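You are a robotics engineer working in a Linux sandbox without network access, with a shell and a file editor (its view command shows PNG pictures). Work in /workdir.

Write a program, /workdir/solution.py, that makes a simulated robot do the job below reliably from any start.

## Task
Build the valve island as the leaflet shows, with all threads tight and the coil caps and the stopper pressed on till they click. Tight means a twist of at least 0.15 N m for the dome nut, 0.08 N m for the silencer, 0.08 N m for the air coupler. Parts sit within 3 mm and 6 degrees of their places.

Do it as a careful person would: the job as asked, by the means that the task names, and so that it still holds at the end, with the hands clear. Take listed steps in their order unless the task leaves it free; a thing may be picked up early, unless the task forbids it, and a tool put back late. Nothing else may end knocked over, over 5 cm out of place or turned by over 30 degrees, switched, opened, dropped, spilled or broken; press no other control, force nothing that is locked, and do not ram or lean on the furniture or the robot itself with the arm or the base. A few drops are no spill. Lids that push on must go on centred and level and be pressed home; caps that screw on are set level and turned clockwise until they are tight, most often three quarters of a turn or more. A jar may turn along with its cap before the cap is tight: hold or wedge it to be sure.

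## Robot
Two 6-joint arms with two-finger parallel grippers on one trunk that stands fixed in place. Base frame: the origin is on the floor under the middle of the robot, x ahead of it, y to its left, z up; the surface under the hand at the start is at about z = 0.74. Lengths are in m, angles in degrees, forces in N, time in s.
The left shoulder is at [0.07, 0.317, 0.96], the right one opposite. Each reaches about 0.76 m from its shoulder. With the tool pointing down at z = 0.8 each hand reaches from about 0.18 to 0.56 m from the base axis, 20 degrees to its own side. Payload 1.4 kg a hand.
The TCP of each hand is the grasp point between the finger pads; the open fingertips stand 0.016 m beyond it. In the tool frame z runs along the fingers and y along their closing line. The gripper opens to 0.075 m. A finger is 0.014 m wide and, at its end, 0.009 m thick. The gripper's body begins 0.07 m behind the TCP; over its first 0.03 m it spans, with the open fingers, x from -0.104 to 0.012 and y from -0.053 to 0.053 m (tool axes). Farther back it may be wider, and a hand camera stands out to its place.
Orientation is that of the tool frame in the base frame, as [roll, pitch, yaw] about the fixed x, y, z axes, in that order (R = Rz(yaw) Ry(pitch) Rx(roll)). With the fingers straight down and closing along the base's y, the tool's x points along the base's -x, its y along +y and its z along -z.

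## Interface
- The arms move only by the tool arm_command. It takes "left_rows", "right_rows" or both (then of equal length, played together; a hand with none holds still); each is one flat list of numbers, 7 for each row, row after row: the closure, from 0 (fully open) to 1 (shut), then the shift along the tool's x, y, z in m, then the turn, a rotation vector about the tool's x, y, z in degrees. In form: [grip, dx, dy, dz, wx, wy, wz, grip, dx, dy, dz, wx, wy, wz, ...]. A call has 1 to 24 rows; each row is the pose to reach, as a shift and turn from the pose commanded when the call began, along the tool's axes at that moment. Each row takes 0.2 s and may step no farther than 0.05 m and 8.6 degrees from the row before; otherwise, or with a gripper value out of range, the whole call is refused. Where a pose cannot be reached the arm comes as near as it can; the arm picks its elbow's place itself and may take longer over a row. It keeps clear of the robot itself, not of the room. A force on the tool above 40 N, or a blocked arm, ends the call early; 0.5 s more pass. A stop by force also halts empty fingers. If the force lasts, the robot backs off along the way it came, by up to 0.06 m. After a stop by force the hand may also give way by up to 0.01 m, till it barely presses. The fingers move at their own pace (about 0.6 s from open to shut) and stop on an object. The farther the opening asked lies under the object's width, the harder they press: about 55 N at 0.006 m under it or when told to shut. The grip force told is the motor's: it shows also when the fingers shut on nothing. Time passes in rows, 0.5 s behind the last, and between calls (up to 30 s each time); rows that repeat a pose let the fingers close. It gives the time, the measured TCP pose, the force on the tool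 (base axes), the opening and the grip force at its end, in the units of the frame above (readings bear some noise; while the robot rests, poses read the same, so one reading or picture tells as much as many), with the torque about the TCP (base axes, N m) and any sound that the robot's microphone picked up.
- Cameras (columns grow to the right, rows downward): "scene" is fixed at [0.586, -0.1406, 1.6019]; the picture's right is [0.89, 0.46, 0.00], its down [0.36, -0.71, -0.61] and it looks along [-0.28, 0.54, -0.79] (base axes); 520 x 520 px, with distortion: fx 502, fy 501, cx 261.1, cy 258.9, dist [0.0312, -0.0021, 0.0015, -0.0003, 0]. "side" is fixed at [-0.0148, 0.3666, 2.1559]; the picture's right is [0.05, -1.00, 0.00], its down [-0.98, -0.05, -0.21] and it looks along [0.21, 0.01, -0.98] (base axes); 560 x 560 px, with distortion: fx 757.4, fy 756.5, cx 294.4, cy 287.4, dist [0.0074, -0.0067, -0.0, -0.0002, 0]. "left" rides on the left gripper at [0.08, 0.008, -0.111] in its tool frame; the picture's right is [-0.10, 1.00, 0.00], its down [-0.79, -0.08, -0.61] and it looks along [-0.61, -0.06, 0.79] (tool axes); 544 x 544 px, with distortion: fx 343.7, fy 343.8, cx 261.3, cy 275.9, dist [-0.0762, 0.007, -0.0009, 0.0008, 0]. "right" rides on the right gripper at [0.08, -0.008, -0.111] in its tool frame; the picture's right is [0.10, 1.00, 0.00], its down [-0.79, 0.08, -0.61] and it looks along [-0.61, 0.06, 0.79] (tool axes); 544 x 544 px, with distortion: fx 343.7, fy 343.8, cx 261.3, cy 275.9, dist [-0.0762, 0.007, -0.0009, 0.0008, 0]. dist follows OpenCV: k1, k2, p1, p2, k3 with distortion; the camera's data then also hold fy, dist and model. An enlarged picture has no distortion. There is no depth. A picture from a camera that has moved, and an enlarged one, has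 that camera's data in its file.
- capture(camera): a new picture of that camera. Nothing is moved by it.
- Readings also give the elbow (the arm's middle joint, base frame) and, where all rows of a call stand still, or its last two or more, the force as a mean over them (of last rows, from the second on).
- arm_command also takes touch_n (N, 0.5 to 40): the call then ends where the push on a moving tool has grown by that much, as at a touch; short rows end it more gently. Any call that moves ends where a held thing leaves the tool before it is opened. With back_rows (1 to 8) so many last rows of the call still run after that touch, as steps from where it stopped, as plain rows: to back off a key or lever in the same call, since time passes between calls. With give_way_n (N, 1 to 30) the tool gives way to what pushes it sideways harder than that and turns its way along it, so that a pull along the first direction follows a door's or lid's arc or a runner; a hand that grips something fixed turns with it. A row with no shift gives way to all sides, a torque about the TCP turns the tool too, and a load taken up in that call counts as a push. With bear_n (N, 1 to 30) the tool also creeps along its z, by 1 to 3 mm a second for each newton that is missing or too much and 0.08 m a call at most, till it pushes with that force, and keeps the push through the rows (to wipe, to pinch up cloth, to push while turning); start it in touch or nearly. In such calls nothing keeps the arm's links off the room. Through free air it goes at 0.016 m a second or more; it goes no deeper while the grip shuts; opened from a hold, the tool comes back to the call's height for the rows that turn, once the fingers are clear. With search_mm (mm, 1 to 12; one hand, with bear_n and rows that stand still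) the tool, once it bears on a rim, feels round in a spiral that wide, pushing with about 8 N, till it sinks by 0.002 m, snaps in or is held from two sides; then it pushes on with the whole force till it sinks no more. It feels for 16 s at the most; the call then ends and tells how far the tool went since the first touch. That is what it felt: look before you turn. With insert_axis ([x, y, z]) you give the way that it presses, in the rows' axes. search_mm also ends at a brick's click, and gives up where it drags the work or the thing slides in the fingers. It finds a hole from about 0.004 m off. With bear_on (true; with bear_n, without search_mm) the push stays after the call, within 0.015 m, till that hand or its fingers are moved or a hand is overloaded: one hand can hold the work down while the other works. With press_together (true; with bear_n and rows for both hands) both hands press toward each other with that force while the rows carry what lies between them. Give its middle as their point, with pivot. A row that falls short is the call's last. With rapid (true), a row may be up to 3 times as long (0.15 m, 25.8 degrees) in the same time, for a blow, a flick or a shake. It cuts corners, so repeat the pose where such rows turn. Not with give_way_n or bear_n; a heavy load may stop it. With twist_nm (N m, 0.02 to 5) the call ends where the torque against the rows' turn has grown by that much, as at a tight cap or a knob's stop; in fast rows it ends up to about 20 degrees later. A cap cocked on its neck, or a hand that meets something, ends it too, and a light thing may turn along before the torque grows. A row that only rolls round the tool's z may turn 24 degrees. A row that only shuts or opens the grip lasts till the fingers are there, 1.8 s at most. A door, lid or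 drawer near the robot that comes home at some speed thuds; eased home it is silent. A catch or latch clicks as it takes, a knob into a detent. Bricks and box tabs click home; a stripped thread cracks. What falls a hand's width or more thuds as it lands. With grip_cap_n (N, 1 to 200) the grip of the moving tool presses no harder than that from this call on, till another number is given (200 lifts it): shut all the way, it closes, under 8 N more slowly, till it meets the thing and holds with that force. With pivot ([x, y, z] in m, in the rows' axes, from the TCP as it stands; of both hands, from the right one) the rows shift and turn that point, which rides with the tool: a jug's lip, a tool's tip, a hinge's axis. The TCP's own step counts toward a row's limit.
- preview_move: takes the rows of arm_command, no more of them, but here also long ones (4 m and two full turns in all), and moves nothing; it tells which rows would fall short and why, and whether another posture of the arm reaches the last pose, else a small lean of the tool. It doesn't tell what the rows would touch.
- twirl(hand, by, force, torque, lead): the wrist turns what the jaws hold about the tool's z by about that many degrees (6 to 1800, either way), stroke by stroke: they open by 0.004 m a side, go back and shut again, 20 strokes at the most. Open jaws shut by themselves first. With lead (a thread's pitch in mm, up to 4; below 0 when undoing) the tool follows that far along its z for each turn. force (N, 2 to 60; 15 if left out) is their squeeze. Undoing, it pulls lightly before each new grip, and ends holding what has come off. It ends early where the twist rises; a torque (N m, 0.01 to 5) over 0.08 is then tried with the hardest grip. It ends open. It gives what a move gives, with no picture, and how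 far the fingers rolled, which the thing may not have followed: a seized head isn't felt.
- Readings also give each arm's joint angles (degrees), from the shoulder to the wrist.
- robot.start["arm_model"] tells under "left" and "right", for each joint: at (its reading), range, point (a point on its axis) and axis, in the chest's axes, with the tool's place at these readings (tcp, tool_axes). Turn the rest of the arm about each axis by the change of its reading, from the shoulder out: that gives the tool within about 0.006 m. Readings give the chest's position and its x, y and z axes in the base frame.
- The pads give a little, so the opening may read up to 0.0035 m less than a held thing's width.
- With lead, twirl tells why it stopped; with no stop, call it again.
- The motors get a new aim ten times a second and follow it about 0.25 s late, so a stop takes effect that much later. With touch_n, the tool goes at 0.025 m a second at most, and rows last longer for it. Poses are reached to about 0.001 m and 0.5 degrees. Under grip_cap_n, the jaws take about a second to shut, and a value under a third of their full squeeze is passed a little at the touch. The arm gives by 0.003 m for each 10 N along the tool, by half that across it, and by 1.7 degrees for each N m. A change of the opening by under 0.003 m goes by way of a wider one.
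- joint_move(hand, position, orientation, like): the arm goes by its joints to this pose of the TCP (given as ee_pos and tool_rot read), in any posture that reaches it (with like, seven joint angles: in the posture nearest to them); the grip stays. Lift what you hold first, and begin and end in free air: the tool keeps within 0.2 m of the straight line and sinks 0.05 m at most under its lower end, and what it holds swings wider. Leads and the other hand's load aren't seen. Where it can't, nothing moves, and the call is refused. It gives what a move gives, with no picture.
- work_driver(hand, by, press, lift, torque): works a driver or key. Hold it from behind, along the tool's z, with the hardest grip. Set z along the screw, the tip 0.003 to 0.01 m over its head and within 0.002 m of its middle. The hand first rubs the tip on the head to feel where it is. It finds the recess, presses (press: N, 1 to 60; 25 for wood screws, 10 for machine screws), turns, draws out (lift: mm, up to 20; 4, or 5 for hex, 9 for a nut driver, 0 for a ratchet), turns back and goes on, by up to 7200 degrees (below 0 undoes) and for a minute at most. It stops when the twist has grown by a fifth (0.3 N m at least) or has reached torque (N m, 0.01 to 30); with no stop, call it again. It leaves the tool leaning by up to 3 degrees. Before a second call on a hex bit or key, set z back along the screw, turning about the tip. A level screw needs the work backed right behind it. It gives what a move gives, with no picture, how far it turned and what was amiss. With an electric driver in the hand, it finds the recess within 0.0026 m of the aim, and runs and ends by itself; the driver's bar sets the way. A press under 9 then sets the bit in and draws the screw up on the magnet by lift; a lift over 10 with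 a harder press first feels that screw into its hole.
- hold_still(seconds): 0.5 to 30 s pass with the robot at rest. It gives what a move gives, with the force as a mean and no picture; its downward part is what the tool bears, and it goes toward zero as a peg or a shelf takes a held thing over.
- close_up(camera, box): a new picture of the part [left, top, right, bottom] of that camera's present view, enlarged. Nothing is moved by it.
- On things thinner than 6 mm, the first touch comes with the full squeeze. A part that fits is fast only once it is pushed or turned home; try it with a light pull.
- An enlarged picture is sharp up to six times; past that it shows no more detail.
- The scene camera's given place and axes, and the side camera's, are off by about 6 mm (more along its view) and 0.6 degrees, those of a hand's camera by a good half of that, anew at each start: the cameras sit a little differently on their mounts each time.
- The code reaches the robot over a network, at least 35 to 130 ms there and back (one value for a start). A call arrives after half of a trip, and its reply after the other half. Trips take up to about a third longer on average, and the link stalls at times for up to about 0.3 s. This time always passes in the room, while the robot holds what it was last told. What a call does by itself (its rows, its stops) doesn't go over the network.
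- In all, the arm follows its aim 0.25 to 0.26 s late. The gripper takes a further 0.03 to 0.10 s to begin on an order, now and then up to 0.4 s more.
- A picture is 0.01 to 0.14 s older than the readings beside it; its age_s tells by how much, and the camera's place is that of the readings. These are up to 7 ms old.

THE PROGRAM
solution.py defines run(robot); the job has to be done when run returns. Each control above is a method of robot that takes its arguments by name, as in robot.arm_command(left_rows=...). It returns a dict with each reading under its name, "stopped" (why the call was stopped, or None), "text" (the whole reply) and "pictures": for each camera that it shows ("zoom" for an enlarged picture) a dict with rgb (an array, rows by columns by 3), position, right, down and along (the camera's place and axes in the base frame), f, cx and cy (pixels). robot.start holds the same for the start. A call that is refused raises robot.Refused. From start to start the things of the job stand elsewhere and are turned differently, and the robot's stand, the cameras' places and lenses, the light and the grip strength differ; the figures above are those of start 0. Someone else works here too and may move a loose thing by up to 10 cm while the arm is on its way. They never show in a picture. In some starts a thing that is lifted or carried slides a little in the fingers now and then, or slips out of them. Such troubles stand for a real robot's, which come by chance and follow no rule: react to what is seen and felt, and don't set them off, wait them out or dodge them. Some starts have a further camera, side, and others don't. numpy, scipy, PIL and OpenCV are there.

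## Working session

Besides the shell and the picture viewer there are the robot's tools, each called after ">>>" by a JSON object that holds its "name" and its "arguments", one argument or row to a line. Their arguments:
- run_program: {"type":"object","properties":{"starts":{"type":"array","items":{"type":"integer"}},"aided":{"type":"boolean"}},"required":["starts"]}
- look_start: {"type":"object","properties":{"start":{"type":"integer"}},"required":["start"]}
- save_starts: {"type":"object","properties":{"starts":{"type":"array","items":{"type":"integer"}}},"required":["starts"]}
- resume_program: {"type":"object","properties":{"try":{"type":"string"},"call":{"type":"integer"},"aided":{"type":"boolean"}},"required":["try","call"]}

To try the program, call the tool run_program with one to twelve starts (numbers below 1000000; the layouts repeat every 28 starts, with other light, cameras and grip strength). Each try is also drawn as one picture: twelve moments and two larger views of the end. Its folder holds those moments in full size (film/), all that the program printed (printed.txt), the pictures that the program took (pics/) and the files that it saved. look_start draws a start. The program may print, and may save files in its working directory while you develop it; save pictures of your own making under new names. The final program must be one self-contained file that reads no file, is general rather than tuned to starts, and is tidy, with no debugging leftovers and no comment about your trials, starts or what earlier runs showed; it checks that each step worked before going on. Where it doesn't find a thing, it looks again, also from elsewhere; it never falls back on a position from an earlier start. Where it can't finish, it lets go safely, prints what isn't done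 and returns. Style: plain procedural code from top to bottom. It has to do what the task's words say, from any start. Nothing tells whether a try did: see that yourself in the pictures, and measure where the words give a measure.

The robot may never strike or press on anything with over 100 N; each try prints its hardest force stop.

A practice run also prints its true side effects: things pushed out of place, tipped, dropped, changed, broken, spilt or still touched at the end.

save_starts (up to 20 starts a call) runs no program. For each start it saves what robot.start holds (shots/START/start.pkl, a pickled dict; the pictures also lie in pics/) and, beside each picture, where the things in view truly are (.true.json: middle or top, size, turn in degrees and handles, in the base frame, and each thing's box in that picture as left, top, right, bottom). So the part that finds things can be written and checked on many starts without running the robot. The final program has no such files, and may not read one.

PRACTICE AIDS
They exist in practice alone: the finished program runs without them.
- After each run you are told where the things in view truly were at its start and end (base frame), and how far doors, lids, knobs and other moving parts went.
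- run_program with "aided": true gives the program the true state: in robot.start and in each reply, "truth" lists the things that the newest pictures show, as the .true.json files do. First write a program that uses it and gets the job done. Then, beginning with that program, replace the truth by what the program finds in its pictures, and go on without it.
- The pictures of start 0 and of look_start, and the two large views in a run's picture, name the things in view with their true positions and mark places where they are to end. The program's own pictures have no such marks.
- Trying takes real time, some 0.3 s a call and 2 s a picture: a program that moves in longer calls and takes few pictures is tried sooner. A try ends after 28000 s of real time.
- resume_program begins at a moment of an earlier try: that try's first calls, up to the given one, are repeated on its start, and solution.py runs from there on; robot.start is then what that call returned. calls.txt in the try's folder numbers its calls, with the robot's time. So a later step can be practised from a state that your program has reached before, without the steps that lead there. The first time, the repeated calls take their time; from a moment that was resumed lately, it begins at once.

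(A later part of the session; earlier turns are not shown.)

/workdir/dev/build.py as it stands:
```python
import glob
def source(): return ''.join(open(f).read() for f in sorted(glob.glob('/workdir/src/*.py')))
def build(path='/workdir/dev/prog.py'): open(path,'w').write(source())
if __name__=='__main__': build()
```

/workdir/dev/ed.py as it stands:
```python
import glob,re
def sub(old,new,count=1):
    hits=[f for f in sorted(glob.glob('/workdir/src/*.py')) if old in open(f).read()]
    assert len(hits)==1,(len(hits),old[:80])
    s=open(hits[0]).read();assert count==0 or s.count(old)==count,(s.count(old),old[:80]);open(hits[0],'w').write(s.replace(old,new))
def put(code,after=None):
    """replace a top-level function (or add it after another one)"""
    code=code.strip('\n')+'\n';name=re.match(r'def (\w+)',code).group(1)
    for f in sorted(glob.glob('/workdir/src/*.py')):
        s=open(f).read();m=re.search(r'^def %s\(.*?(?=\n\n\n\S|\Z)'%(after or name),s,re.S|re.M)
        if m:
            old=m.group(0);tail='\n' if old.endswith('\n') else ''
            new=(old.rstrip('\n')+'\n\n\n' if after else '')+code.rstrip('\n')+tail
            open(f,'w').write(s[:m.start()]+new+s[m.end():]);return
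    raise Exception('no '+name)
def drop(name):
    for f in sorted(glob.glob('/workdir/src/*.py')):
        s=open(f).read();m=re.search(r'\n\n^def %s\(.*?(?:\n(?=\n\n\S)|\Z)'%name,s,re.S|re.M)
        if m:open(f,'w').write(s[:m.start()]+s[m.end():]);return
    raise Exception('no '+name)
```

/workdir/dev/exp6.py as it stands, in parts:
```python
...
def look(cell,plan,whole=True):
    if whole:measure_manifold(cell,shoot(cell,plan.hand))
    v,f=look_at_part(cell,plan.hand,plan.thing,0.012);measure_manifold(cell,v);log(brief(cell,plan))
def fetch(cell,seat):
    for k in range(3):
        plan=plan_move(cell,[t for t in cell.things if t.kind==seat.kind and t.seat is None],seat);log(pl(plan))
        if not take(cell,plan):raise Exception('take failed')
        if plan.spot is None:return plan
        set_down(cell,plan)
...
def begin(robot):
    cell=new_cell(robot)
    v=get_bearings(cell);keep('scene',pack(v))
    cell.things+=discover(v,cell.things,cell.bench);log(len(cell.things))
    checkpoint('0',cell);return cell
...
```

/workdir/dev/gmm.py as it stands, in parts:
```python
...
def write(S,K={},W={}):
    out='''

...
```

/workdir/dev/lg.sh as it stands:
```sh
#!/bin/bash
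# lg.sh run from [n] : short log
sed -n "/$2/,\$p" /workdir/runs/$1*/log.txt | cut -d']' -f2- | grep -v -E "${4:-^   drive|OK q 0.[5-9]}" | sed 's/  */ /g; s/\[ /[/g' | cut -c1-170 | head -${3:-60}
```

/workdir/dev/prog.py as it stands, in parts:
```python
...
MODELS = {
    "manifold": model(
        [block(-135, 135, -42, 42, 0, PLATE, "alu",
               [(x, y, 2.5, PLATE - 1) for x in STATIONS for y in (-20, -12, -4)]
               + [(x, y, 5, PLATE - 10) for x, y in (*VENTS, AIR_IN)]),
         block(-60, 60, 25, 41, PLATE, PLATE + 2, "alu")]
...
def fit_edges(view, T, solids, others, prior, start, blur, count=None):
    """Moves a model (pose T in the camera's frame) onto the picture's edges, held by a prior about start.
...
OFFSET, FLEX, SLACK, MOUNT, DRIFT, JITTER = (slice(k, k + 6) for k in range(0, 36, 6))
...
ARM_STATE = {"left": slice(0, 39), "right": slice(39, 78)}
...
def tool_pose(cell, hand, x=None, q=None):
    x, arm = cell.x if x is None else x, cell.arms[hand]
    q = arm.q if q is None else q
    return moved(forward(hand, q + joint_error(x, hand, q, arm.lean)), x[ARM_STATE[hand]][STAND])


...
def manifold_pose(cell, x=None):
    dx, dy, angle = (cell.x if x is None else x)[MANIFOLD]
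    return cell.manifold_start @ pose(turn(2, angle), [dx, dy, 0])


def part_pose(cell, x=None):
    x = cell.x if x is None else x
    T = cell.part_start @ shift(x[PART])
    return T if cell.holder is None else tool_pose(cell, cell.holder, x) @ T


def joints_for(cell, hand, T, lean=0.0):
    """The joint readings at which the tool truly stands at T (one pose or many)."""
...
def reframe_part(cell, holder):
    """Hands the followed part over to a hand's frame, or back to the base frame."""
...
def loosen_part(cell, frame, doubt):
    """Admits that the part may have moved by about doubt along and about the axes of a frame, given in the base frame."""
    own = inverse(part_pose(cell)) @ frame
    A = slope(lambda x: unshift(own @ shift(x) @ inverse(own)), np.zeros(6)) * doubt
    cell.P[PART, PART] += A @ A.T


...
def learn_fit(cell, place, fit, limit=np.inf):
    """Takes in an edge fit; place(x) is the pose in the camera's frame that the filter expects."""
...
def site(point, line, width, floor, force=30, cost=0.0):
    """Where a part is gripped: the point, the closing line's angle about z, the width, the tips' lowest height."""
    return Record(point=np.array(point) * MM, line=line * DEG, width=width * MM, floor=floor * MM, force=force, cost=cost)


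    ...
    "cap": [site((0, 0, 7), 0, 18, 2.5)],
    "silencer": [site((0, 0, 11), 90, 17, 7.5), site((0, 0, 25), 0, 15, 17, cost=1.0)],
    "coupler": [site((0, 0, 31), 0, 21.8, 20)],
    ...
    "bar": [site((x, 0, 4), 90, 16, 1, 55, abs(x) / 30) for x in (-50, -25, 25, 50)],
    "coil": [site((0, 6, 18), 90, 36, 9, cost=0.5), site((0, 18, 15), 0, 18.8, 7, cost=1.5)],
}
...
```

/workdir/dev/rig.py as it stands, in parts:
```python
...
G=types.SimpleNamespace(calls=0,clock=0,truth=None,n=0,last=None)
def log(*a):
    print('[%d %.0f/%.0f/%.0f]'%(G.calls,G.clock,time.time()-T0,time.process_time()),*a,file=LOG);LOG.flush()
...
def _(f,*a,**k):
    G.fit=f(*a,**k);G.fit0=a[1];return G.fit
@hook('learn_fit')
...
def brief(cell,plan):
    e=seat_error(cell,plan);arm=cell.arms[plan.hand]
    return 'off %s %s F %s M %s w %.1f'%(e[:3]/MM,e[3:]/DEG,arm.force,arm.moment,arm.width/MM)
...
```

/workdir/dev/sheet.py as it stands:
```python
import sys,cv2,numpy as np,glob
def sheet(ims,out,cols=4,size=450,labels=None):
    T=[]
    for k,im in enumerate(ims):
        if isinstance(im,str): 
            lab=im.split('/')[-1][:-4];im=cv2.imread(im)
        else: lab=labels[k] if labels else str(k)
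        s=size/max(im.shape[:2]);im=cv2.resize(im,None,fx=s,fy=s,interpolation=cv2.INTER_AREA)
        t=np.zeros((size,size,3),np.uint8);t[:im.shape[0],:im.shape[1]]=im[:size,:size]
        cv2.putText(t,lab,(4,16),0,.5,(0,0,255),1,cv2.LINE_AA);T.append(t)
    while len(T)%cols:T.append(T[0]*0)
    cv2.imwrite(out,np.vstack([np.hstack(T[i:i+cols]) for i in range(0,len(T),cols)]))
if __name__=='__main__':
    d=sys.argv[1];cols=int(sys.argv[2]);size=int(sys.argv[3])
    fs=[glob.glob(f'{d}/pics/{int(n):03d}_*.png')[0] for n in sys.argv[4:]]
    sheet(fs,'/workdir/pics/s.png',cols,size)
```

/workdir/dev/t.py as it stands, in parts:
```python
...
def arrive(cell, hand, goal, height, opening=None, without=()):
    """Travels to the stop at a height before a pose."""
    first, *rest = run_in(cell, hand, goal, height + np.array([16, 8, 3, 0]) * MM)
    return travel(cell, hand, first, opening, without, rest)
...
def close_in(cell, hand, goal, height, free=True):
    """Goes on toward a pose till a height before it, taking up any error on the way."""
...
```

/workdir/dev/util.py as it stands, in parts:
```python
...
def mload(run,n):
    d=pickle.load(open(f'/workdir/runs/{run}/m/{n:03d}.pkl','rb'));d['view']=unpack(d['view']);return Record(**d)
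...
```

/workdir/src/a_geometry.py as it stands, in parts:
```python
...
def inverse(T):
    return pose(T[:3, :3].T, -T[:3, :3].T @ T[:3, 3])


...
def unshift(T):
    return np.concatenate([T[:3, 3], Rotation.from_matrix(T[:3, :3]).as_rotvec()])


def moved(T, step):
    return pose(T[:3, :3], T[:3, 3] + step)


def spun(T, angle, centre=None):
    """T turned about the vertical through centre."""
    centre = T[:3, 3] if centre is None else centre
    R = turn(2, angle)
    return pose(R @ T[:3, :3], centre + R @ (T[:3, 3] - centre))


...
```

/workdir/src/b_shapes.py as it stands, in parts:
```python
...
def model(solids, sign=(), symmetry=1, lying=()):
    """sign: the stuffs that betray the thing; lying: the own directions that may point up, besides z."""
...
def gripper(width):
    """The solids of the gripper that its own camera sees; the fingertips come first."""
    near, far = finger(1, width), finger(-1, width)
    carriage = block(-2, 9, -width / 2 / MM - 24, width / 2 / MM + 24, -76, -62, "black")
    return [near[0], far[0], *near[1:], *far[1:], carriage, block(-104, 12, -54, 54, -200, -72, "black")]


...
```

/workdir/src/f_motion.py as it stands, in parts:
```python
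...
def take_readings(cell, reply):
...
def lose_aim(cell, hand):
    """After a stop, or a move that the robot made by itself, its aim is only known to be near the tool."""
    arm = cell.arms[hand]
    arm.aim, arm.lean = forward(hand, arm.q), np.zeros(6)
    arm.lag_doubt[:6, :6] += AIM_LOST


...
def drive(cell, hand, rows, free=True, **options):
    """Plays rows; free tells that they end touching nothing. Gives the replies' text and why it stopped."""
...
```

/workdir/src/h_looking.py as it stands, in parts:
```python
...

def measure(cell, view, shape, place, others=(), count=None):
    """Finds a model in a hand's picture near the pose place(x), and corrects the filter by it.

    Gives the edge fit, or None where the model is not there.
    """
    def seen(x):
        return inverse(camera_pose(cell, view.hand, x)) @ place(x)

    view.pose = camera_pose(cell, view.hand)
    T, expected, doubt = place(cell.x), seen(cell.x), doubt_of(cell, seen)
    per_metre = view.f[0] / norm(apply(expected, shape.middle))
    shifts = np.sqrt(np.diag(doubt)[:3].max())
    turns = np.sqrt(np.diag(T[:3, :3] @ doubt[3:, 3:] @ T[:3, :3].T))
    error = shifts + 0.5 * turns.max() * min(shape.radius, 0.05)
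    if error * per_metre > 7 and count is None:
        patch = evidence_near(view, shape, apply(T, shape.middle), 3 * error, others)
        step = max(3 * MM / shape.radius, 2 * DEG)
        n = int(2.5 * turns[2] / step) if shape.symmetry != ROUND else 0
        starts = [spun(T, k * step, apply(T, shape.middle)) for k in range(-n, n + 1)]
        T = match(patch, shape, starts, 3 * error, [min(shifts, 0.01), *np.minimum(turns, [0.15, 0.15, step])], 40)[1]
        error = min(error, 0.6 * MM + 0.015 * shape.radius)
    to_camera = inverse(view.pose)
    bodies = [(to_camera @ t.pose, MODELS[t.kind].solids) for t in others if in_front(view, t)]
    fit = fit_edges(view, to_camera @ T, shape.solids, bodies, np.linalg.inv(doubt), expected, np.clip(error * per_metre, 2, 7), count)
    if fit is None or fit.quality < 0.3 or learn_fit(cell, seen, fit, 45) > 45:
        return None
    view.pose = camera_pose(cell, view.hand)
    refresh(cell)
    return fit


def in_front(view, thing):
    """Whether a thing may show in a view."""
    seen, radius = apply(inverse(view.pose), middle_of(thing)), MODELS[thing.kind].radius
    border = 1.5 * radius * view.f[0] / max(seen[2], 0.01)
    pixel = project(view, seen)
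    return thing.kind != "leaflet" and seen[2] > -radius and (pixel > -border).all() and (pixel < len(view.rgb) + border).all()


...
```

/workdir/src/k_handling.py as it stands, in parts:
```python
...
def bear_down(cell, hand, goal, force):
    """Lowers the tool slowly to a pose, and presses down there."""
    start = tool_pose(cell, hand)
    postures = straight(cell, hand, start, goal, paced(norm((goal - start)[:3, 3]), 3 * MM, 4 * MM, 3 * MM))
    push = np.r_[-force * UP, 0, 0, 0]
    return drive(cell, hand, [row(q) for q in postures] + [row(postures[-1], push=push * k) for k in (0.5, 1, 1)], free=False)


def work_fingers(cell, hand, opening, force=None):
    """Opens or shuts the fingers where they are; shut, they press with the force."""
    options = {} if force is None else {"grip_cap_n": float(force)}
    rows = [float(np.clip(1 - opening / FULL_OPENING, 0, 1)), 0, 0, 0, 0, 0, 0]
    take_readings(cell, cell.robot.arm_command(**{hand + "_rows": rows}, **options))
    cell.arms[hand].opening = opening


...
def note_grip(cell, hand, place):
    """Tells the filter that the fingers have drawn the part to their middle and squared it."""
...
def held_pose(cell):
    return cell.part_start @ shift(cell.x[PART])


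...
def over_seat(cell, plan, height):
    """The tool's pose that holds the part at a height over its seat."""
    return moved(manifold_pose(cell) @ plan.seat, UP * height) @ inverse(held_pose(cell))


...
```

```bash
cd /workdir; ls runs | tail -2; dev/lg.sh 016 '^' 70 'zzz'
```

```text
015_start24
016_start24
 Traceback (most recent call last):
 File "/workdir/dev/rig.py", line 64, in run
 try:f(Proxy(robot))
 ~^^^^^^^^^^^^^^
 File "/workdir/dev/exp8.py", line 4, in run
 cell=restore(robot,'015_start24/ck_d6').cell
 ~~~~~~~^^^^^^^^^^^^^^^^^^^^^^^^^^^
 File "/workdir/dev/rig.py", line 71, in restore
.robot=robot;d['cell'].clock=robot.start['clock']-time.process_time();G.calls=d['calls'];return Record(**d)
 ~~~~~~~~~~~^^^^^^^^^
KeyError: 'clock'

 end
```

```bash
cd /workdir
cat > dev/exp8.py <<'E'
from exp6 import *
START=int(os.getcwd().split('start')[-1])
def stroke(cell,plan,angle,push=0,opening=None,step=7,**o):
    hand=plan.hand;T=tool_pose(cell,hand);c=(manifold_pose(cell)@plan.seat)[:3,3]
    n=int(abs(angle)/step)+1
    poses=np.array([spun(T,-angle*DEG*k/n,c) for k in range(n+1)])
    lean=np.clip(np.diff(joints_for(cell,hand,poses),axis=0)/PRESLIDING,-1,1)
    qs=list(joints_for(cell,hand,poses[1:],lean))
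    return drive(cell,hand,[row(q,opening,np.r_[-push*UP,0,0,0]) for q in qs+qs[-1:]],not push,**o)
def yaw(T):return np.arctan2(T[1,0],T[0,0])/DEG
@guarded
def run(robot):
    cell=begin(robot)
    seat=STEPS[6][0] if START!=3 else STEPS[7][0]
    plan=fetch(cell,seat);hand=plan.hand;arm=cell.arms[hand]
    log('held',unshift(plan.grasp.held@held_pose(cell))*1000)
    arrive(cell,hand,over_seat(cell,plan,seat.entry),25*MM,without=[plan.thing]);look(cell,plan,True)
    close_in(cell,hand,over_seat(cell,plan,seat.entry),8*MM);look(cell,plan,False)
    close_in(cell,hand,over_seat(cell,plan,seat.entry),-6*MM,False);log(brief(cell,plan));look(cell,plan,False)
    bear_down(cell,plan.hand,over_seat(cell,plan,0),3);look(cell,plan,False)
    log('q',arm.q/DEG)
    if START==24:
        for k in range(5):
            r=robot.twirl(hand=hand,by=180,force=20,torque=0.2,lead=1.0);take_readings(cell,r);log(r['text'][-500:]);lose_aim(cell,hand)
            if k==0:reframe_part(cell,None)
            loosen_part(cell,part_pose(cell),[.3*MM,.3*MM,1*MM,.01,.01,.3]);look(cell,plan,False)
        return
    for k in range(12):
        r=stroke(cell,plan,60,3,twist_nm=0.2);log('turned',r.stopped,brief(cell,plan));look(cell,plan,False)
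        reframe_part(cell,None);work_fingers(cell,hand,plan.grasp.site.width+14*MM)
        if r.stopped:break
        stroke(cell,plan,-60);look(cell,plan,False)
        work_fingers(cell,hand,0,30);note_grip(cell,hand,Record(point=plan.grasp.site.point,line=plan.grasp.site.line+60*DEG*(k+1)))
E
```

```text
(no output)
```

>>> {"name": "run_program", "arguments": {
  "starts": [24,1,3]
}}

```text
start 24: the program ran to its end; ended at 94 s after 59 calls; force stops 0; side effects: none; picture: runs/017_start24/film.png
truly, at the start (base frame, m): valve manifold middle [0.361, 0.357, 0.776], turned -89.0 degrees; valve gasket middle [0.38, 0.531, 0.741], turned 81.0 degrees; air valve middle [0.483, 0.692, 0.764], turned 18.0 degrees; solenoid coil middle [0.259, 0.499, 0.753], turned 61.0 degrees; valve gasket middle [0.462, 0.484, 0.741], turned -73.0 degrees; air valve middle [0.493, 0.574, 0.764], turned 39.0 degrees; solenoid coil middle [0.443, 0.092, 0.753], turned 119.0 degrees; valve gasket middle [0.354, 0.742, 0.741], turned -104.0 degrees; air valve middle [0.654, 0.415, 0.764], turned 162.0 degrees; solenoid coil middle [0.41, 0.169, 0.753], turned -164.0 degrees; clamp bar middle [0.329, 0.633, 0.75], turned 7.0 degrees; coil cap middle [0.28, 0.211, 0.747], turned -160.0 degrees; coil cap middle [0.467, 0.012, 0.747], turned 76.0 degrees; coil cap middle [0.289, 0.029, 0.747], turned 169.0 degrees; dome nut middle [0.508, 0.184, 0.746], turned -71.0 degrees; dome nut middle [0.303, 0.167, 0.746], turned 45.0 degrees
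truly, at the end (base frame, m): valve manifold middle [0.361, 0.357, 0.776], turned -89.0 degrees; valve gasket middle [0.38, 0.531, 0.741], turned 81.0 degrees; air valve middle [0.483, 0.692, 0.764], turned 18.0 degrees; solenoid coil middle [0.259, 0.499, 0.753], turned 61.0 degrees; valve gasket middle [0.462, 0.484, 0.741], turned -73.0 degrees; air valve middle [0.493, 0.574, 0.764], turned 39.0 degrees; solenoid coil middle [0.443, 0.092, 0.753], turned 119.0 degrees; valve gasket middle [0.354, 0.742, 0.741], turned -104.0 degrees; air valve middle [0.654, 0.415, 0.764], turned 162.0 degrees; solenoid coil middle [0.41, 0.169, 0.753], turned -164.0 degrees; clamp bar middle [0.329, 0.633, 0.75], turned 7.0 degrees; coil cap middle [0.28, 0.211, 0.747], turned -160.0 degrees; coil cap middle [0.467, 0.012, 0.747], turned 76.0 degrees; coil cap middle [0.289, 0.029, 0.747], turned 169.0 degrees; dome nut middle [0.508, 0.184, 0.746], turned -71.0 degrees; dome nut middle [0.303, 0.167, 0.746], turned 45.0 degrees

start 1: the program ran to its end; ended at 97 s after 58 calls; force stops 0; side effects: vi silencer1 is still touched; picture: runs/017_start1/film.png
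truly, at the start (base frame, m): valve manifold middle [0.463, -0.036, 0.776], turned -96.0 degrees; valve gasket middle [0.493, 0.27, 0.741], turned -92.0 degrees; air valve middle [0.38, 0.202, 0.764], turned 52.0 degrees; solenoid coil middle [0.397, -0.227, 0.753], turned 6.0 degrees; valve gasket middle [0.452, 0.368, 0.741], turned -45.0 degrees; air valve middle [0.571, 0.083, 0.764], turned 125.0 degrees; solenoid coil middle [0.61, -0.443, 0.753], turned -176.0 degrees; valve gasket middle [0.687, 0.209, 0.741], turned 58.0 degrees; air valve middle [0.567, 0.183, 0.764], turned 44.0 degrees; solenoid coil middle [0.572, -0.156, 0.753], turned -115.0 degrees; clamp bar middle [0.552, -0.296, 0.744], turned 57.0 degrees; coil cap middle [0.444, -0.339, 0.747], turned -103.0 degrees; coil cap middle [0.453, -0.262, 0.747], turned 71.0 degrees; coil cap middle [0.547, -0.22, 0.747], turned 31.0 degrees; dome nut middle [0.706, 0.123, 0.746], turned 134.0 degrees; dome nut middle [0.349, -0.059, 0.746], turned 23.0 degrees
truly, at the end (base frame, m): valve manifold middle [0.463, -0.036, 0.776], turned -96.0 degrees; valve gasket middle [0.493, 0.27, 0.741], turned -92.0 degrees; air valve middle [0.38, 0.202, 0.764], turned 52.0 degrees; solenoid coil middle [0.397, -0.227, 0.753], turned 6.0 degrees; valve gasket middle [0.452, 0.368, 0.741], turned -45.0 degrees; air valve middle [0.571, 0.083, 0.764], turned 125.0 degrees; solenoid coil middle [0.61, -0.443, 0.753], turned -176.0 degrees; valve gasket middle [0.687, 0.209, 0.741], turned 58.0 degrees; air valve middle [0.567, 0.183, 0.764], turned 44.0 degrees; solenoid coil middle [0.572, -0.156, 0.753], turned -115.0 degrees; clamp bar middle [0.552, -0.296, 0.744], turned 57.0 degrees; coil cap middle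 [0.444, -0.339, 0.747], turned -103.0 degrees; coil cap middle [0.453, -0.262, 0.747], turned 71.0 degrees; coil cap middle [0.547, -0.22, 0.747], turned 31.0 degrees; dome nut middle [0.706, 0.123, 0.746], turned 134.0 degrees; dome nut middle [0.349, -0.059, 0.746], turned 23.0 degrees
Traceback (most recent call last):
  File "/workdir/dev/rig.py", line 64, in run
    try:f(Proxy(robot))
        ~^^^^^^^^^^^^^^
  File "/workdir/dev/exp8.py", line 15, in run
    plan=fetch(cell,seat);hand=plan.hand;arm=cell.arms[hand]
  File "/workdir/dev/exp6.py", line 8, in fetch
    if not take(cell,plan):raise Exception('take failed')
                           ^^^^^^^^^^^^^^^^^^^^^^^^^^^^^^
Exception: take failed

start 3: the program ran to its end; ended at 70 s after 45 calls; force stops 0; side effects: none; picture: runs/017_start3/film.png
truly, at the start (base frame, m): valve manifold middle [0.408, -0.215, 0.776], turned -87.0 degrees; valve gasket middle [0.529, 0.102, 0.741], turned 167.0 degrees; air valve middle [0.644, -0.005, 0.764], turned -13.0 degrees; solenoid coil middle [0.679, -0.466, 0.753], turned -142.0 degrees; valve gasket middle [0.443, 0.244, 0.741], turned 92.0 degrees; air valve middle [0.505, -0.014, 0.764], turned -134.0 degrees; solenoid coil middle [0.552, -0.299, 0.753], turned 178.0 degrees; valve gasket middle [0.329, -0.207, 0.741], turned 5.0 degrees; air valve middle [0.607, 0.105, 0.764], turned -151.0 degrees; solenoid coil middle [0.493, -0.42, 0.753], turned 123.0 degrees; clamp bar middle [0.673, -0.171, 0.744], turned 100.0 degrees; coil cap middle [0.675, -0.351, 0.747], turned 144.0 degrees; coil cap middle [0.402, -0.613, 0.747], turned -177.0 degrees; coil cap middle [0.379, -0.395, 0.747], turned 96.0 degrees; dome nut middle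 [0.32, -0.374, 0.746], turned 60.0 degrees; dome nut middle [0.374, -0.049, 0.746], turned 59.0 degrees
truly, at the end (base frame, m): valve manifold middle [0.408, -0.215, 0.776], turned -87.0 degrees; valve gasket middle [0.529, 0.102, 0.741], turned 167.0 degrees; air valve middle [0.644, -0.005, 0.764], turned -13.0 degrees; solenoid coil middle [0.679, -0.466, 0.753], turned -142.0 degrees; valve gasket middle [0.443, 0.244, 0.741], turned 92.0 degrees; air valve middle [0.505, -0.014, 0.764], turned -134.0 degrees; solenoid coil middle [0.552, -0.299, 0.753], turned 178.0 degrees; valve gasket middle [0.329, -0.207, 0.741], turned 5.0 degrees; air valve middle [0.607, 0.105, 0.764], turned -151.0 degrees; solenoid coil middle [0.493, -0.42, 0.753], turned 123.0 degrees; clamp bar middle [0.673, -0.171, 0.744], turned 100.0 degrees; coil cap middle [0.675, -0.351, 0.747], turned 144.0 degrees; coil cap middle [0.402, -0.613, 0.747], turned -177.0 degrees; coil cap middle [0.379, -0.395, 0.747], turned 96.0 degrees; dome nut middle [0.32, -0.374, 0.746], turned 60.0 degrees; dome nut middle [0.374, -0.049, 0.746], turned 59.0 degrees
k (most recent call last):
  File "/workdir/dev/rig.py", line 64, in run
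    try:f(Proxy(robot))
        ~^^^^^^^^^^^^^^
  File "/workdir/dev/exp8.py", line 15, in run
    plan=fetch(cell,seat);hand=plan.hand;arm=cell.arms[hand]
  File "/workdir/dev/exp6.py", line 7, in fetch
    plan=plan_move(cell,[t for t in cell.things if t.kind==seat.kind and t.seat is None],seat);log(pl(plan))
  File "/workdir/runs/017_start3/prog_used.py", line 1822, in plan_move
    best = min((plan_direct(cell, thing, seat) for thing in things), key=lambda plan: plan.cost)
ValueError: min() iterable argument is empty
```

```bash
cd /workdir; for s in 24 1 3; do echo == $s; dev/lg.sh 017_start$s/ 'CHECKPOINT' 45; done
```

```text
== 24
== 1
== 3sed: can't read /workdir/runs/017_start24/*/log.txt: No such file or directory
sed: can't read /workdir/runs/017_start1/*/log.txt: No such file or directory
sed: can't read /workdir/runs/017_start3/*/log.txt: No such file or directory
```

```bash
cd /workdir; for s in 24 1 3; do echo == $s; dev/lg.sh 017_start$s 'CHECKPOINT' 40 | cut -c1-260; done; grep -A12 twirl runs/017_start24/texts.txt | grep -v -E "right_|elbow|chest" | head -30 | cut -c1-400
```

```text
== 24
 CHECKPOINT 0 32
 plan silencer left cost 1.9 site [0. 0. 25.] tilt 0 
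 held [-0.03 0.7 -0.43 2.4 0.79 0.48]
 STOP arm_command stopped in row 8 (left hand): the held thing left the tool; the commanded pose is now the measured one
 measure 16 silencer FAIL q 0.01 sup 2 strain -1.0 moved [0. 0. 0.] [0. 0. 0.]
 off [21.35 -2.34 40.63] [0.74 2.93 23.56] F [-0.3 -0.2 0.1] M [0.03 -0.01 -0.02] w 0.0
 measure 18 silencer FAIL q 0.02 sup 6 strain -1.0 moved [0. 0. 0.] [0. 0. 0.]
 off [3.82 -2.91 20.56] [0.14 0.25 1.92] F [0.4 -0.6 0.6] M [0.05 0.04 0.04] w 0.0
 off [-1.68 -1.15 -2.1 ] [-0.22 -0.12 0.44] F [0.5 -0.2 1.1] M [0.01 0.02 0.01] w 0.0
 measure 20 silencer FAIL q 0.03 sup 6 strain -1.0 moved [0. 0. 0.] [0. 0. 0.]
 measure 21 manifold OK q 0.38 sup 55 strain 14.7 moved [-0.55 2.79 0.81] [0.39 0.05 0.05]
 off [-1.63 -5.57 -1.54] [-0.62 -0.1 0.42] F [0.5 -0.2 1.1] M [0.01 0.02 0.01] w 0.0
 measure 22 silencer FAIL q 0.03 sup 12 strain -1.0 moved [0. 0. 0.] [0. 0. 0.]
 measure 23 manifold OK q 0.34 sup 53 strain 8.7 moved [1.51 0.27 -0.16] [0.03 -0.18 -0.09]
 off [-1.07 2.2 -3.2 ] [-0.23 0.56 0.16] F [-2.7 0.4 0.8] M [-0.02 0. 0.02] w 0.0
 q [-13.36 25.57 119.53 31.72 0.46 -0.17]
 STOP twirl the jaws are shut, and hold nothing
 : [0.0414, -0.5483, 1.0059]




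right_gripper_width: 0.0749
right_gripper_force: 0.1



, [0.0, 1.0, 0.0], [0.0, 0.0, 1.0]]
fingers rolled: 0.0
strokes: 0
stopped: the jaws are shut, and hold nothing
 measure 24 silencer FAIL q 0.00 sup 0 strain 0.0 moved [0. 0. 0.] [0. 0. 0.]
 measure 25 manifold OK q 0.34 sup 51 strain 2.3 moved [0.49 0.31 0.07] [0.05 -0.06 -0.04]
 off [-1.39 2.27 -3.85] [-0.33 0.53 0.05] F [-1.64 0.28 0.52] M [0. -0.01 -0.02] w 0.0
 STOP twirl the jaws are shut, and hold nothing
 s: [0.0414, -0.5483, 1.0059]




== 1
 CHECKPOINT 0 50
 plan silencer right cost 1.9 site [0. 0. 25.] tilt 0 
 measure 24 silencer FAIL q 0.74 sup 370 strain 85.7 moved [0. 0. 0.] [0. 0. 0.]
 Traceback (most recent call last):
 File "/workdir/dev/rig.py", line 64, in run
 try:f(Proxy(robot))
 ~^^^^^^^^^^^^^^
 File "/workdir/dev/exp8.py", line 15, in run

 File "/workdir/dev/exp6.py", line 8, in fetch
 if not take(cell,plan):raise Exception('take failed')
 ^^^^^^^^^^^^^^^^^^^^^^^^^^^^^^
Exception: take failed

 end
== 3
 CHECKPOINT 0 45
 Traceback (most recent call last):
 File "/workdir/dev/rig.py", line 64, in run
 try:f(Proxy(robot))
 ~^^^^^^^^^^^^^^
 File "/workdir/dev/exp8.py", line 15, in run

 File "/workdir/dev/exp6.py", line 7, in fetch
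,seat);log(pl(plan))
 File "/workdir/runs/017_start3/prog_used.py", line 1822, in plan_move
 best = min((plan_direct(cell, thing, seat) for thing in things), key=lambda plan: plan.cost)
ValueError: min() iterable argument is empty

 end
50 twirl {'hand': 'left', 'by': 180, 'force': 20, 'torque': 0.2, 'lead': 1.0} 
 clock: 84.5
left_ee_pos: [0.3454, 0.2349, 0.788]
left_tool_rot: [179.6, 3.2, 166.5]
left_ft_force: [-1.4, -0.1, 0.3]
left_mean force: [-1.64, 0.28, 0.52]
left_moment: [0.0, -0.01, -0.02]
left_gripper_width: 0.0
left_gripper_force: 40.2
left_joint angles: [13.2, 25.7, 0.0, 119.4, 31.7, 90.4, -0.3]
--
52 twirl {'hand': 'left', 'by': 180, 'force': 20, 'torque': 0.2, 'lead': 1.0} 
 clock: 86.9
left_ee_pos: [0.3456, 0.2348, 0.788]
left_tool_rot: [179.6, 3.2, 166.4]
left_ft_force: [-1.7, 0.4, 0.1]
left_mean force: [-1.35, 0.52, 0.54]
left_moment: [-0.04, 0.0, 0.01]
left_gripper_width: 0.0
left_gripper_force: 39.6
left_joint angles: [13.2, 25.7, 0.0, 119.4, 31.7, 90.4, -0.3]
--
54 twirl {'hand': 'left', 'by': 180, 'force': 20, 'torque': 0.2, 'lead': 1.0} 
 clock: 89.3
left_ee_pos: [0.3457, 0.2348, 0.788]
left_tool_rot: [179.6, 3.2, 166.4]
left_ft_force: [-1.8, 0.5, 0.3]
left_mean force: [-1.5, 0.46, 0.35]
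left_moment: [-0.02, -0.02, 0.0]
left_gripper_width: 0.0
```

```bash
cd /workdir; dev/lg.sh 017_start24 'CHECKPOINT' 16 'zzz' | cut -c1-200; rm -f pics/s.png; python - <<'E'
import sys,glob;sys.path.insert(0,'dev')
from sheet import sheet
import cv2
f=sorted(glob.glob('runs/017_start24/m/01[2-5]*.jpg'))+sorted(glob.glob('runs/017_start1/m/02[2-4]*.jpg'))+sorted(glob.glob('runs/017_start24/film/*'))[-1:]
print(f)
sheet(f,'pics/s.png',4,400)
E
```

```text
 CHECKPOINT 0 32
 plan silencer left cost 1.9 site [0. 0. 25.] tilt 0 
 drive left 18 err [-2.85 1.62 0.12] dq [0.07 -1.08 1.54 -1.11 0.07 -0.28] F [0.5 -0.8 0.3] w 27.1 z 67.9 T
 measure 12 silencer OK q 0.74 sup 293 strain 1.1 moved [-1.82 1.94 0.01] [0.05 0.15 1.55]
 drive left 6 err [1.46 -1.27 -0.62] dq [-0.13 0.17 -0.1 -0.37 -0. 0.14] F [-0.5 0.2 0.3] w 27.1 z 44.3 
 measure 13 silencer OK q 0.76 sup 405 strain 9.2 moved [0.94 -0.95 0.52] [-0. 0.09 0.17]
 drive left 5 err [1.17 0.3 -0.17] dq [0.04 0.01 -0.01 -0.25 0.12 -0.11] F [0.5 -1.1 1.5] w 27.1 z 32.8 T
 drive left 4 err [-2.89 1.95 -2.72] dq [0.2 0.6 -0.06 0.49 -0.05 -0.35] F [0. -0.5 -1.7] w 14.2 z 65.5 
 measure 14 silencer OK q 0.69 sup 281 strain 1.0 moved [-0.04 0.05 -0.56] [0.04 0.05 0.03]
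 held [-0.03 0.7 -0.43 2.4 0.79 0.48]
 STOP arm_command stopped in row 8 (left hand): the held thing left the tool; the commanded pose is now the measured one
 drive left 13 err [-3.13 -23.37 9.52] dq [-1.31 -0.51 -1.87 3.41 0.21 23.31] F [-0.3 -0.2 0.1] w 0.0 z 91.4 
 measure 15 manifold OK q 0.77 sup 462 strain 7.7 moved [1.26 -2.84 -1.09] [-0.35 -0.2 0.19]
 measure 16 silencer FAIL q 0.01 sup 2 strain -1.0 moved [0. 0. 0.] [0. 0. 0.]
 measure 17 manifold OK q 0.60 sup 56 strain 8.4 moved [0.59 -0.33 0.56] [0.03 -0.01 0.01]
 off [21.35 -2.34 40.63] [0.74 2.93 23.56] F [-0.3 -0.2 0.1] M [0.03 -0.01 -0.02] w 0.0
['runs/017_start24/m/012_silencer.jpg', 'runs/017_start24/m/013_silencer.jpg', 'runs/017_start24/m/014_silencer.jpg', 'runs/017_start24/m/015_manifold.jpg', 'runs/017_start1/m/022_silencer.jpg', 'runs/017_start1/m/023_silencer.jpg', 'runs/017_start1/m/024_silencer.jpg', 'runs/017_start24/film/11_94s.png']
```

View /workdir/pics/s.png

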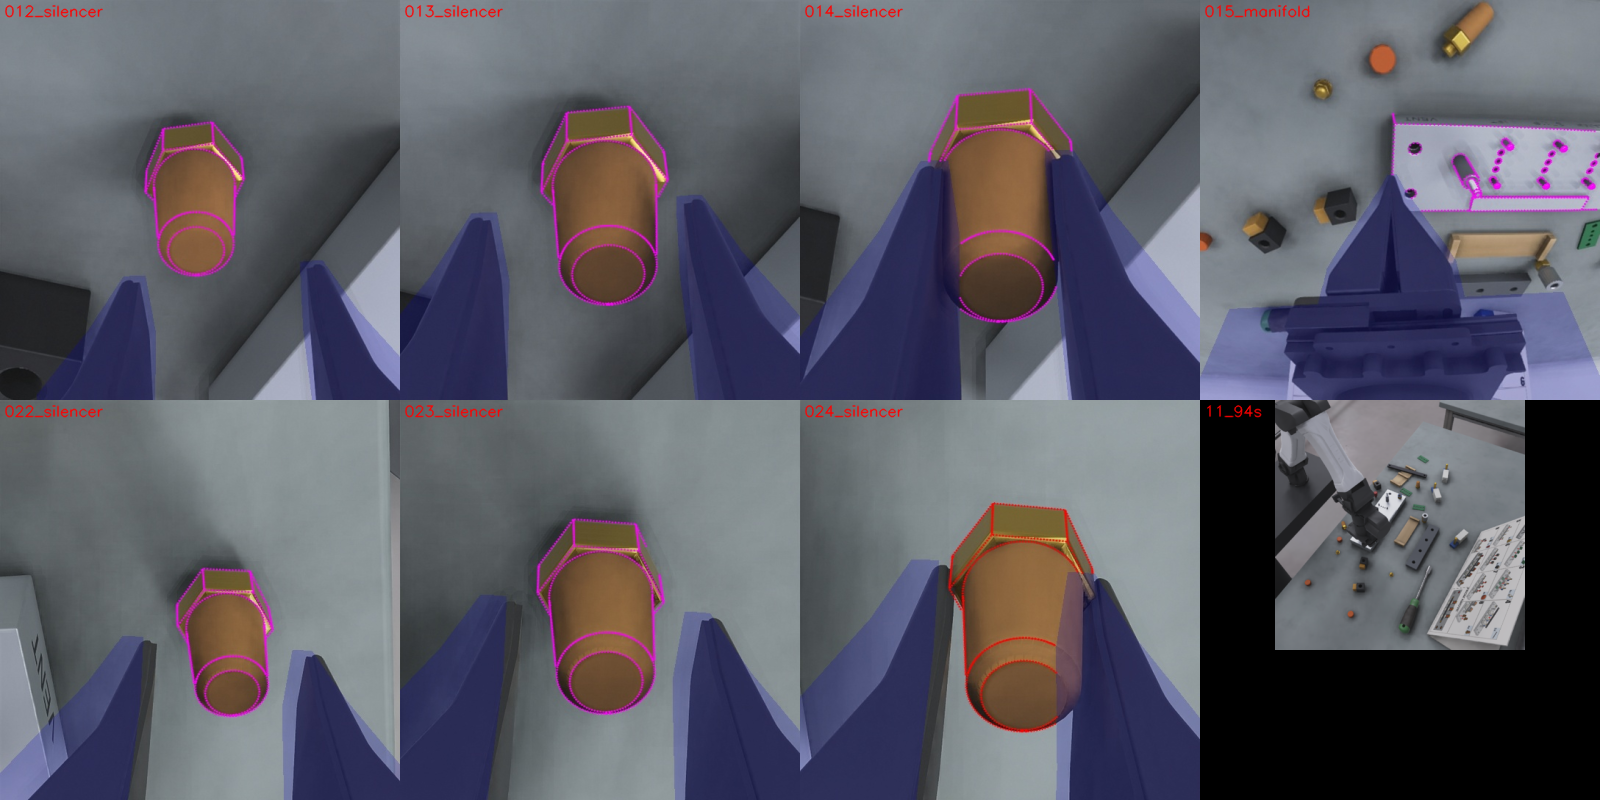

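```bash
cd /workdir; dev/lg.sh 017_start1 '^' 60 'drive|zzz' | cut -c1-200 | head -26;  dev/lg.sh 017_start1 'CHECKP' 8 'zzz' | cut -c1-200; rm -f pics/s.png; python - <<'E'
import sys,glob;sys.path.insert(0,'dev')
from sheet import sheet
import cv2
f=sorted(glob.glob('runs/017_start1/m/*fingers.jpg'))
sheet(f,'pics/s.png',3,450)
E
```

```text
 measure 1 fingers OK q 0.48 sup 77 strain 1.5 moved [1.52 2.68 -0.79] [-0.12 0.11 -0.05]
 measure 2 manifold OK q 0.78 sup 527 strain 2.9 moved [14.5 12.25 3.15] [-0.04 -1.7 -1.65]
 measure 3 fingers OK q 0.59 sup 82 strain 0.1 moved [0.05 -0. -0.11] [-0.01 0.08 -0.01]
 measure 4 manifold OK q 0.81 sup 561 strain 1.9 moved [1.62 -2.76 1.43] [-0.01 -0.14 -0.19]
 measure 5 fingers OK q 0.58 sup 92 strain 0.1 moved [0.01 0.02 -0.05] [0.02 0.06 0.02]
 measure 6 manifold OK q 0.79 sup 522 strain 1.1 moved [-0.59 -0.03 -1.06] [0.01 0.29 0.02]
 measure 7 manifold OK q 0.79 sup 517 strain 3.0 moved [1.01 -1.03 -1.6 ] [-0.06 0.14 -0.28]
 measure 8 manifold OK q 0.81 sup 496 strain 3.9 moved [-1.71 0.88 1.79] [0.22 -0.09 0.19]
 measure 9 manifold OK q 0.70 sup 600 strain 1.3 moved [0.98 0.1 -0.27] [0.09 -0.2 0.01]
 measure 10 fingers OK q 0.33 sup 64 strain 3.8 moved [3.66 0.25 -2.66] [-0.17 0.2 0.13]
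 measure 11 manifold OK q 0.79 sup 537 strain 1.7 moved [-9.67 12.41 -7.55] [1.28 -0.01 1.75]
 measure 12 fingers OK q 0.34 sup 46 strain 2.2 moved [-0.27 -0.08 0.4 ] [-0.05 0.1 0.03]
 measure 13 manifold OK q 0.70 sup 603 strain 4.1 moved [1.77 2.93 -1.9 ] [0.12 -0.52 -0.09]
 measure 14 fingers OK q 0.37 sup 64 strain 1.7 moved [-0.05 0.03 -0.12] [-0.05 0.09 -0.12]
 measure 15 manifold FAIL q 0.28 sup 157 strain -1.0 moved [0. 0. 0.] [0. 0. 0.]
 measure 16 manifold OK q 0.79 sup 497 strain 24.6 moved [4.39 -6.76 -2.39] [-0.99 -0.01 0.27]
 measure 17 manifold FAIL q 0.15 sup 183 strain -1.0 moved [0. 0. 0.] [0. 0. 0.]
 measure 18 manifold OK q 0.40 sup 291 strain 17.8 moved [0.96 -4.87 1.09] [-0.46 -0.2 0.1 ]
 measure 19 manifold FAIL q 0.27 sup 216 strain -1.0 moved [0. 0. 0.] [0. 0. 0.]
 measure 20 manifold OK q 0.82 sup 564 strain 15.2 moved [-0.62 0.65 -2.11] [0.21 0.49 0.08]
 measure 21 manifold FAIL q 0.25 sup 241 strain -1.0 moved [0. 0. 0.] [0. 0. 0.]
 25
 CHECKPOINT 0 50
 plan silencer right cost 1.9 site [0. 0. 25.] tilt 0 
 measure 22 silencer OK q 0.77 sup 317 strain 9.9 moved [5.57 -7.21 -0.7 ] [-0.25 0.19 0.96]
 measure 23 silencer OK q 0.76 sup 422 strain 2.3 moved [-0.27 -0.56 -0.08] [-0.18 0.16 -0.14]
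 CHECKPOINT 0 50
 plan silencer right cost 1.9 site [0. 0. 25.] tilt 0 
 drive right 15 err [-1.66 -1.09 -8.09] dq [0.11 0.06 2.06 -2.9 -0.34 -0.4 ] F [0. -0.7 0.8] w 26.8 z 59.8 T
 measure 22 silencer OK q 0.77 sup 317 strain 9.9 moved [5.57 -7.21 -0.7 ] [-0.25 0.19 0.96]
 drive right 5 err [1.61 -0.23 0.63] dq [-0.2 -0.04 -0.15 -0.02 0.09 0.17] F [0.3 -0.3 0.4] w 26.8 z 45.5 T
 measure 23 silencer OK q 0.76 sup 422 strain 2.3 moved [-0.27 -0.56 -0.08] [-0.18 0.16 -0.14]
 drive right 5 err [2.19 1.29 1.84] dq [-0.02 -0.3 -0.08 -0.2 0.03 0.13] F [-0.2 -0.3 1. ] w 26.8 z 34.6 
 drive right 4 err [-2.26 -1.12 -2.5 ] dq [0.09 0.12 0.54 -0.33 -0.09 0.01] F [-0.3 0.6 -0.8] w 18.2 z 66.6 
```

View /workdir/pics/s.png

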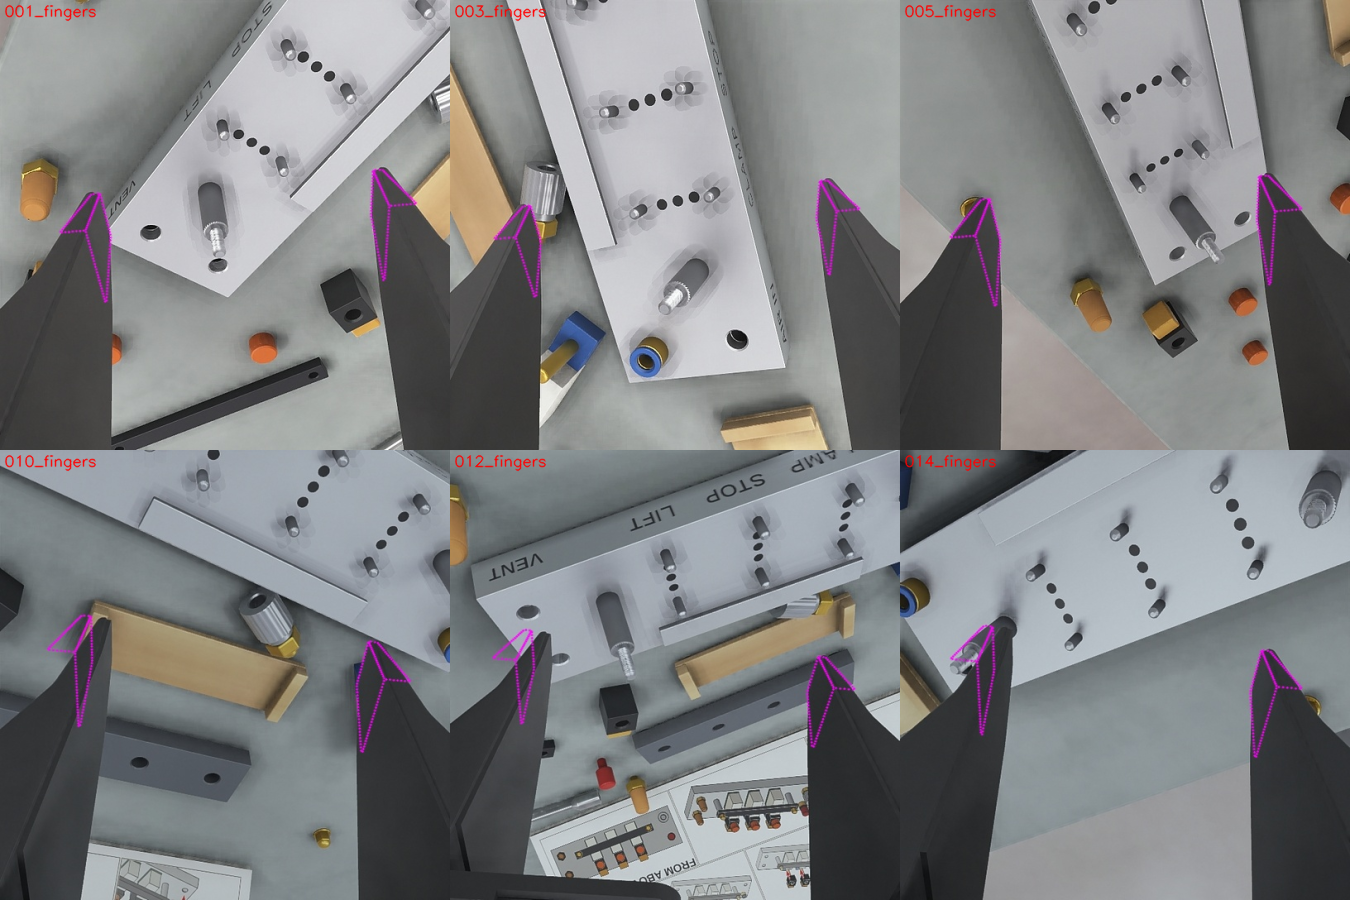

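```bash
cd /workdir; cat > dev/t.py <<'E'
from ed import *
sub('''def measure(cell, view, shape, place, others=(), count=None):
    """Finds a model in a hand's picture near the pose place(x), and corrects the filter by it.

    Gives the edge fit, or None where the model is not there.
    """''','''def measure(cell, view, shape, place, others=(), count=None):
    """Finds a model in a hand's picture near the pose place(x), and corrects the filter by it.

    With count, only so many of its solids are sought. Gives the edge fit, or None where the model is not there.
    """''')
sub('''    to_camera = inverse(view.pose)
    bodies = [(to_camera @ t.pose, MODELS[t.kind].solids) for t in others if in_front(view, t)]
    fit = fit_edges(view, to_camera @ T, shape.solids, bodies, np.linalg.inv(doubt), expected, np.clip(error * per_metre, 2, 7), count)
    if fit is None or fit.quality < 0.3 or learn_fit(cell, seen, fit, 45) > 45:
''','''    to_camera = inverse(view.pose)
    bodies = [(to_camera @ t.pose, MODELS[t.kind].solids) for t in others if in_front(view, t)]
    offsets = np.array([-2, -1, 0, 1, 2]) * 1.3 * shifts if count and error * per_metre > 7 else [0]
    fits = [fit_edges(view, moved(to_camera @ T, [x, y, 0]), shape.solids, bodies, np.linalg.inv(doubt), expected,
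                      np.clip(error * per_metre, 2, 7), count) for x in offsets for y in offsets]
    fit = max(filter(None, fits), key=lambda fit: fit.quality, default=None)
    if fit is None or fit.quality < (0.42 if count else 0.3) or learn_fit(cell, seen, fit, 45) > 45:
''')
sub('''site((0, 0, 11), 90, 17, 7.5), site((0, 0, 25), 0, 15, 17, cost=1.0)],''','''site((0, 0, 11), 90, 17, 9)],''')
sub('''    "coil": [site((0, 6, 18), 90, 36''','''    "silencer": [site((0, 0, 25), 0, 15, 17, cost=1.0)],
    "coil": [site((0, 6, 18), 90, 36''')
from util import *
for n in (1,10,12,14):
    m=mload('017_start1',n);t=time.time();h=m.view.hand;c=m.cell
    if n==10:c0=c
    if n>10:c.x,c.P=c0.x.copy(),c0.P.copy()
    f=measure(c,m.view,model(gripper(c.arms[h].width)),lambda x:tool_pose(c,h,x),count=2);print(n,f and f.quality,time.time()-t,c.x[ARM_STATE[h]][MOUNT]*1000)
E
OMP_NUM_THREADS=1 python dev/t.py; python - <<'E'
s=open('/workdir/dev/rig.py').read()
s=s.replace("""    G.fit=f(*a,**k);G.fit0=a[1];return G.fit""","""    r=f(*a,**k)
    if r is not None and (getattr(G,'fit',None) is None or r.quality>G.fit.quality):G.fit=r
    return r""")
open('/workdir/dev/rig.py','w').write(s)
E
sed -i 's/START!=3/START!=7/' dev/exp8.py
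```

```text
1 0.4745877940651283 0.41317272186279297 [-2.27  0.72  1.66 -1.78 -2.02 -0.03]
10 0.513689281689461 0.41323065757751465 [-3.28  1.7  -6.73 -3.75  0.4   0.73]
12 0.6013060435352467 0.06272101402282715 [-3.45  1.43 -6.94 -5.81  1.53  0.69]
14 0.5638852051983273 0.06203126907348633 [-3.43  1.34 -6.96 -6.09  1.36  1.32]
```

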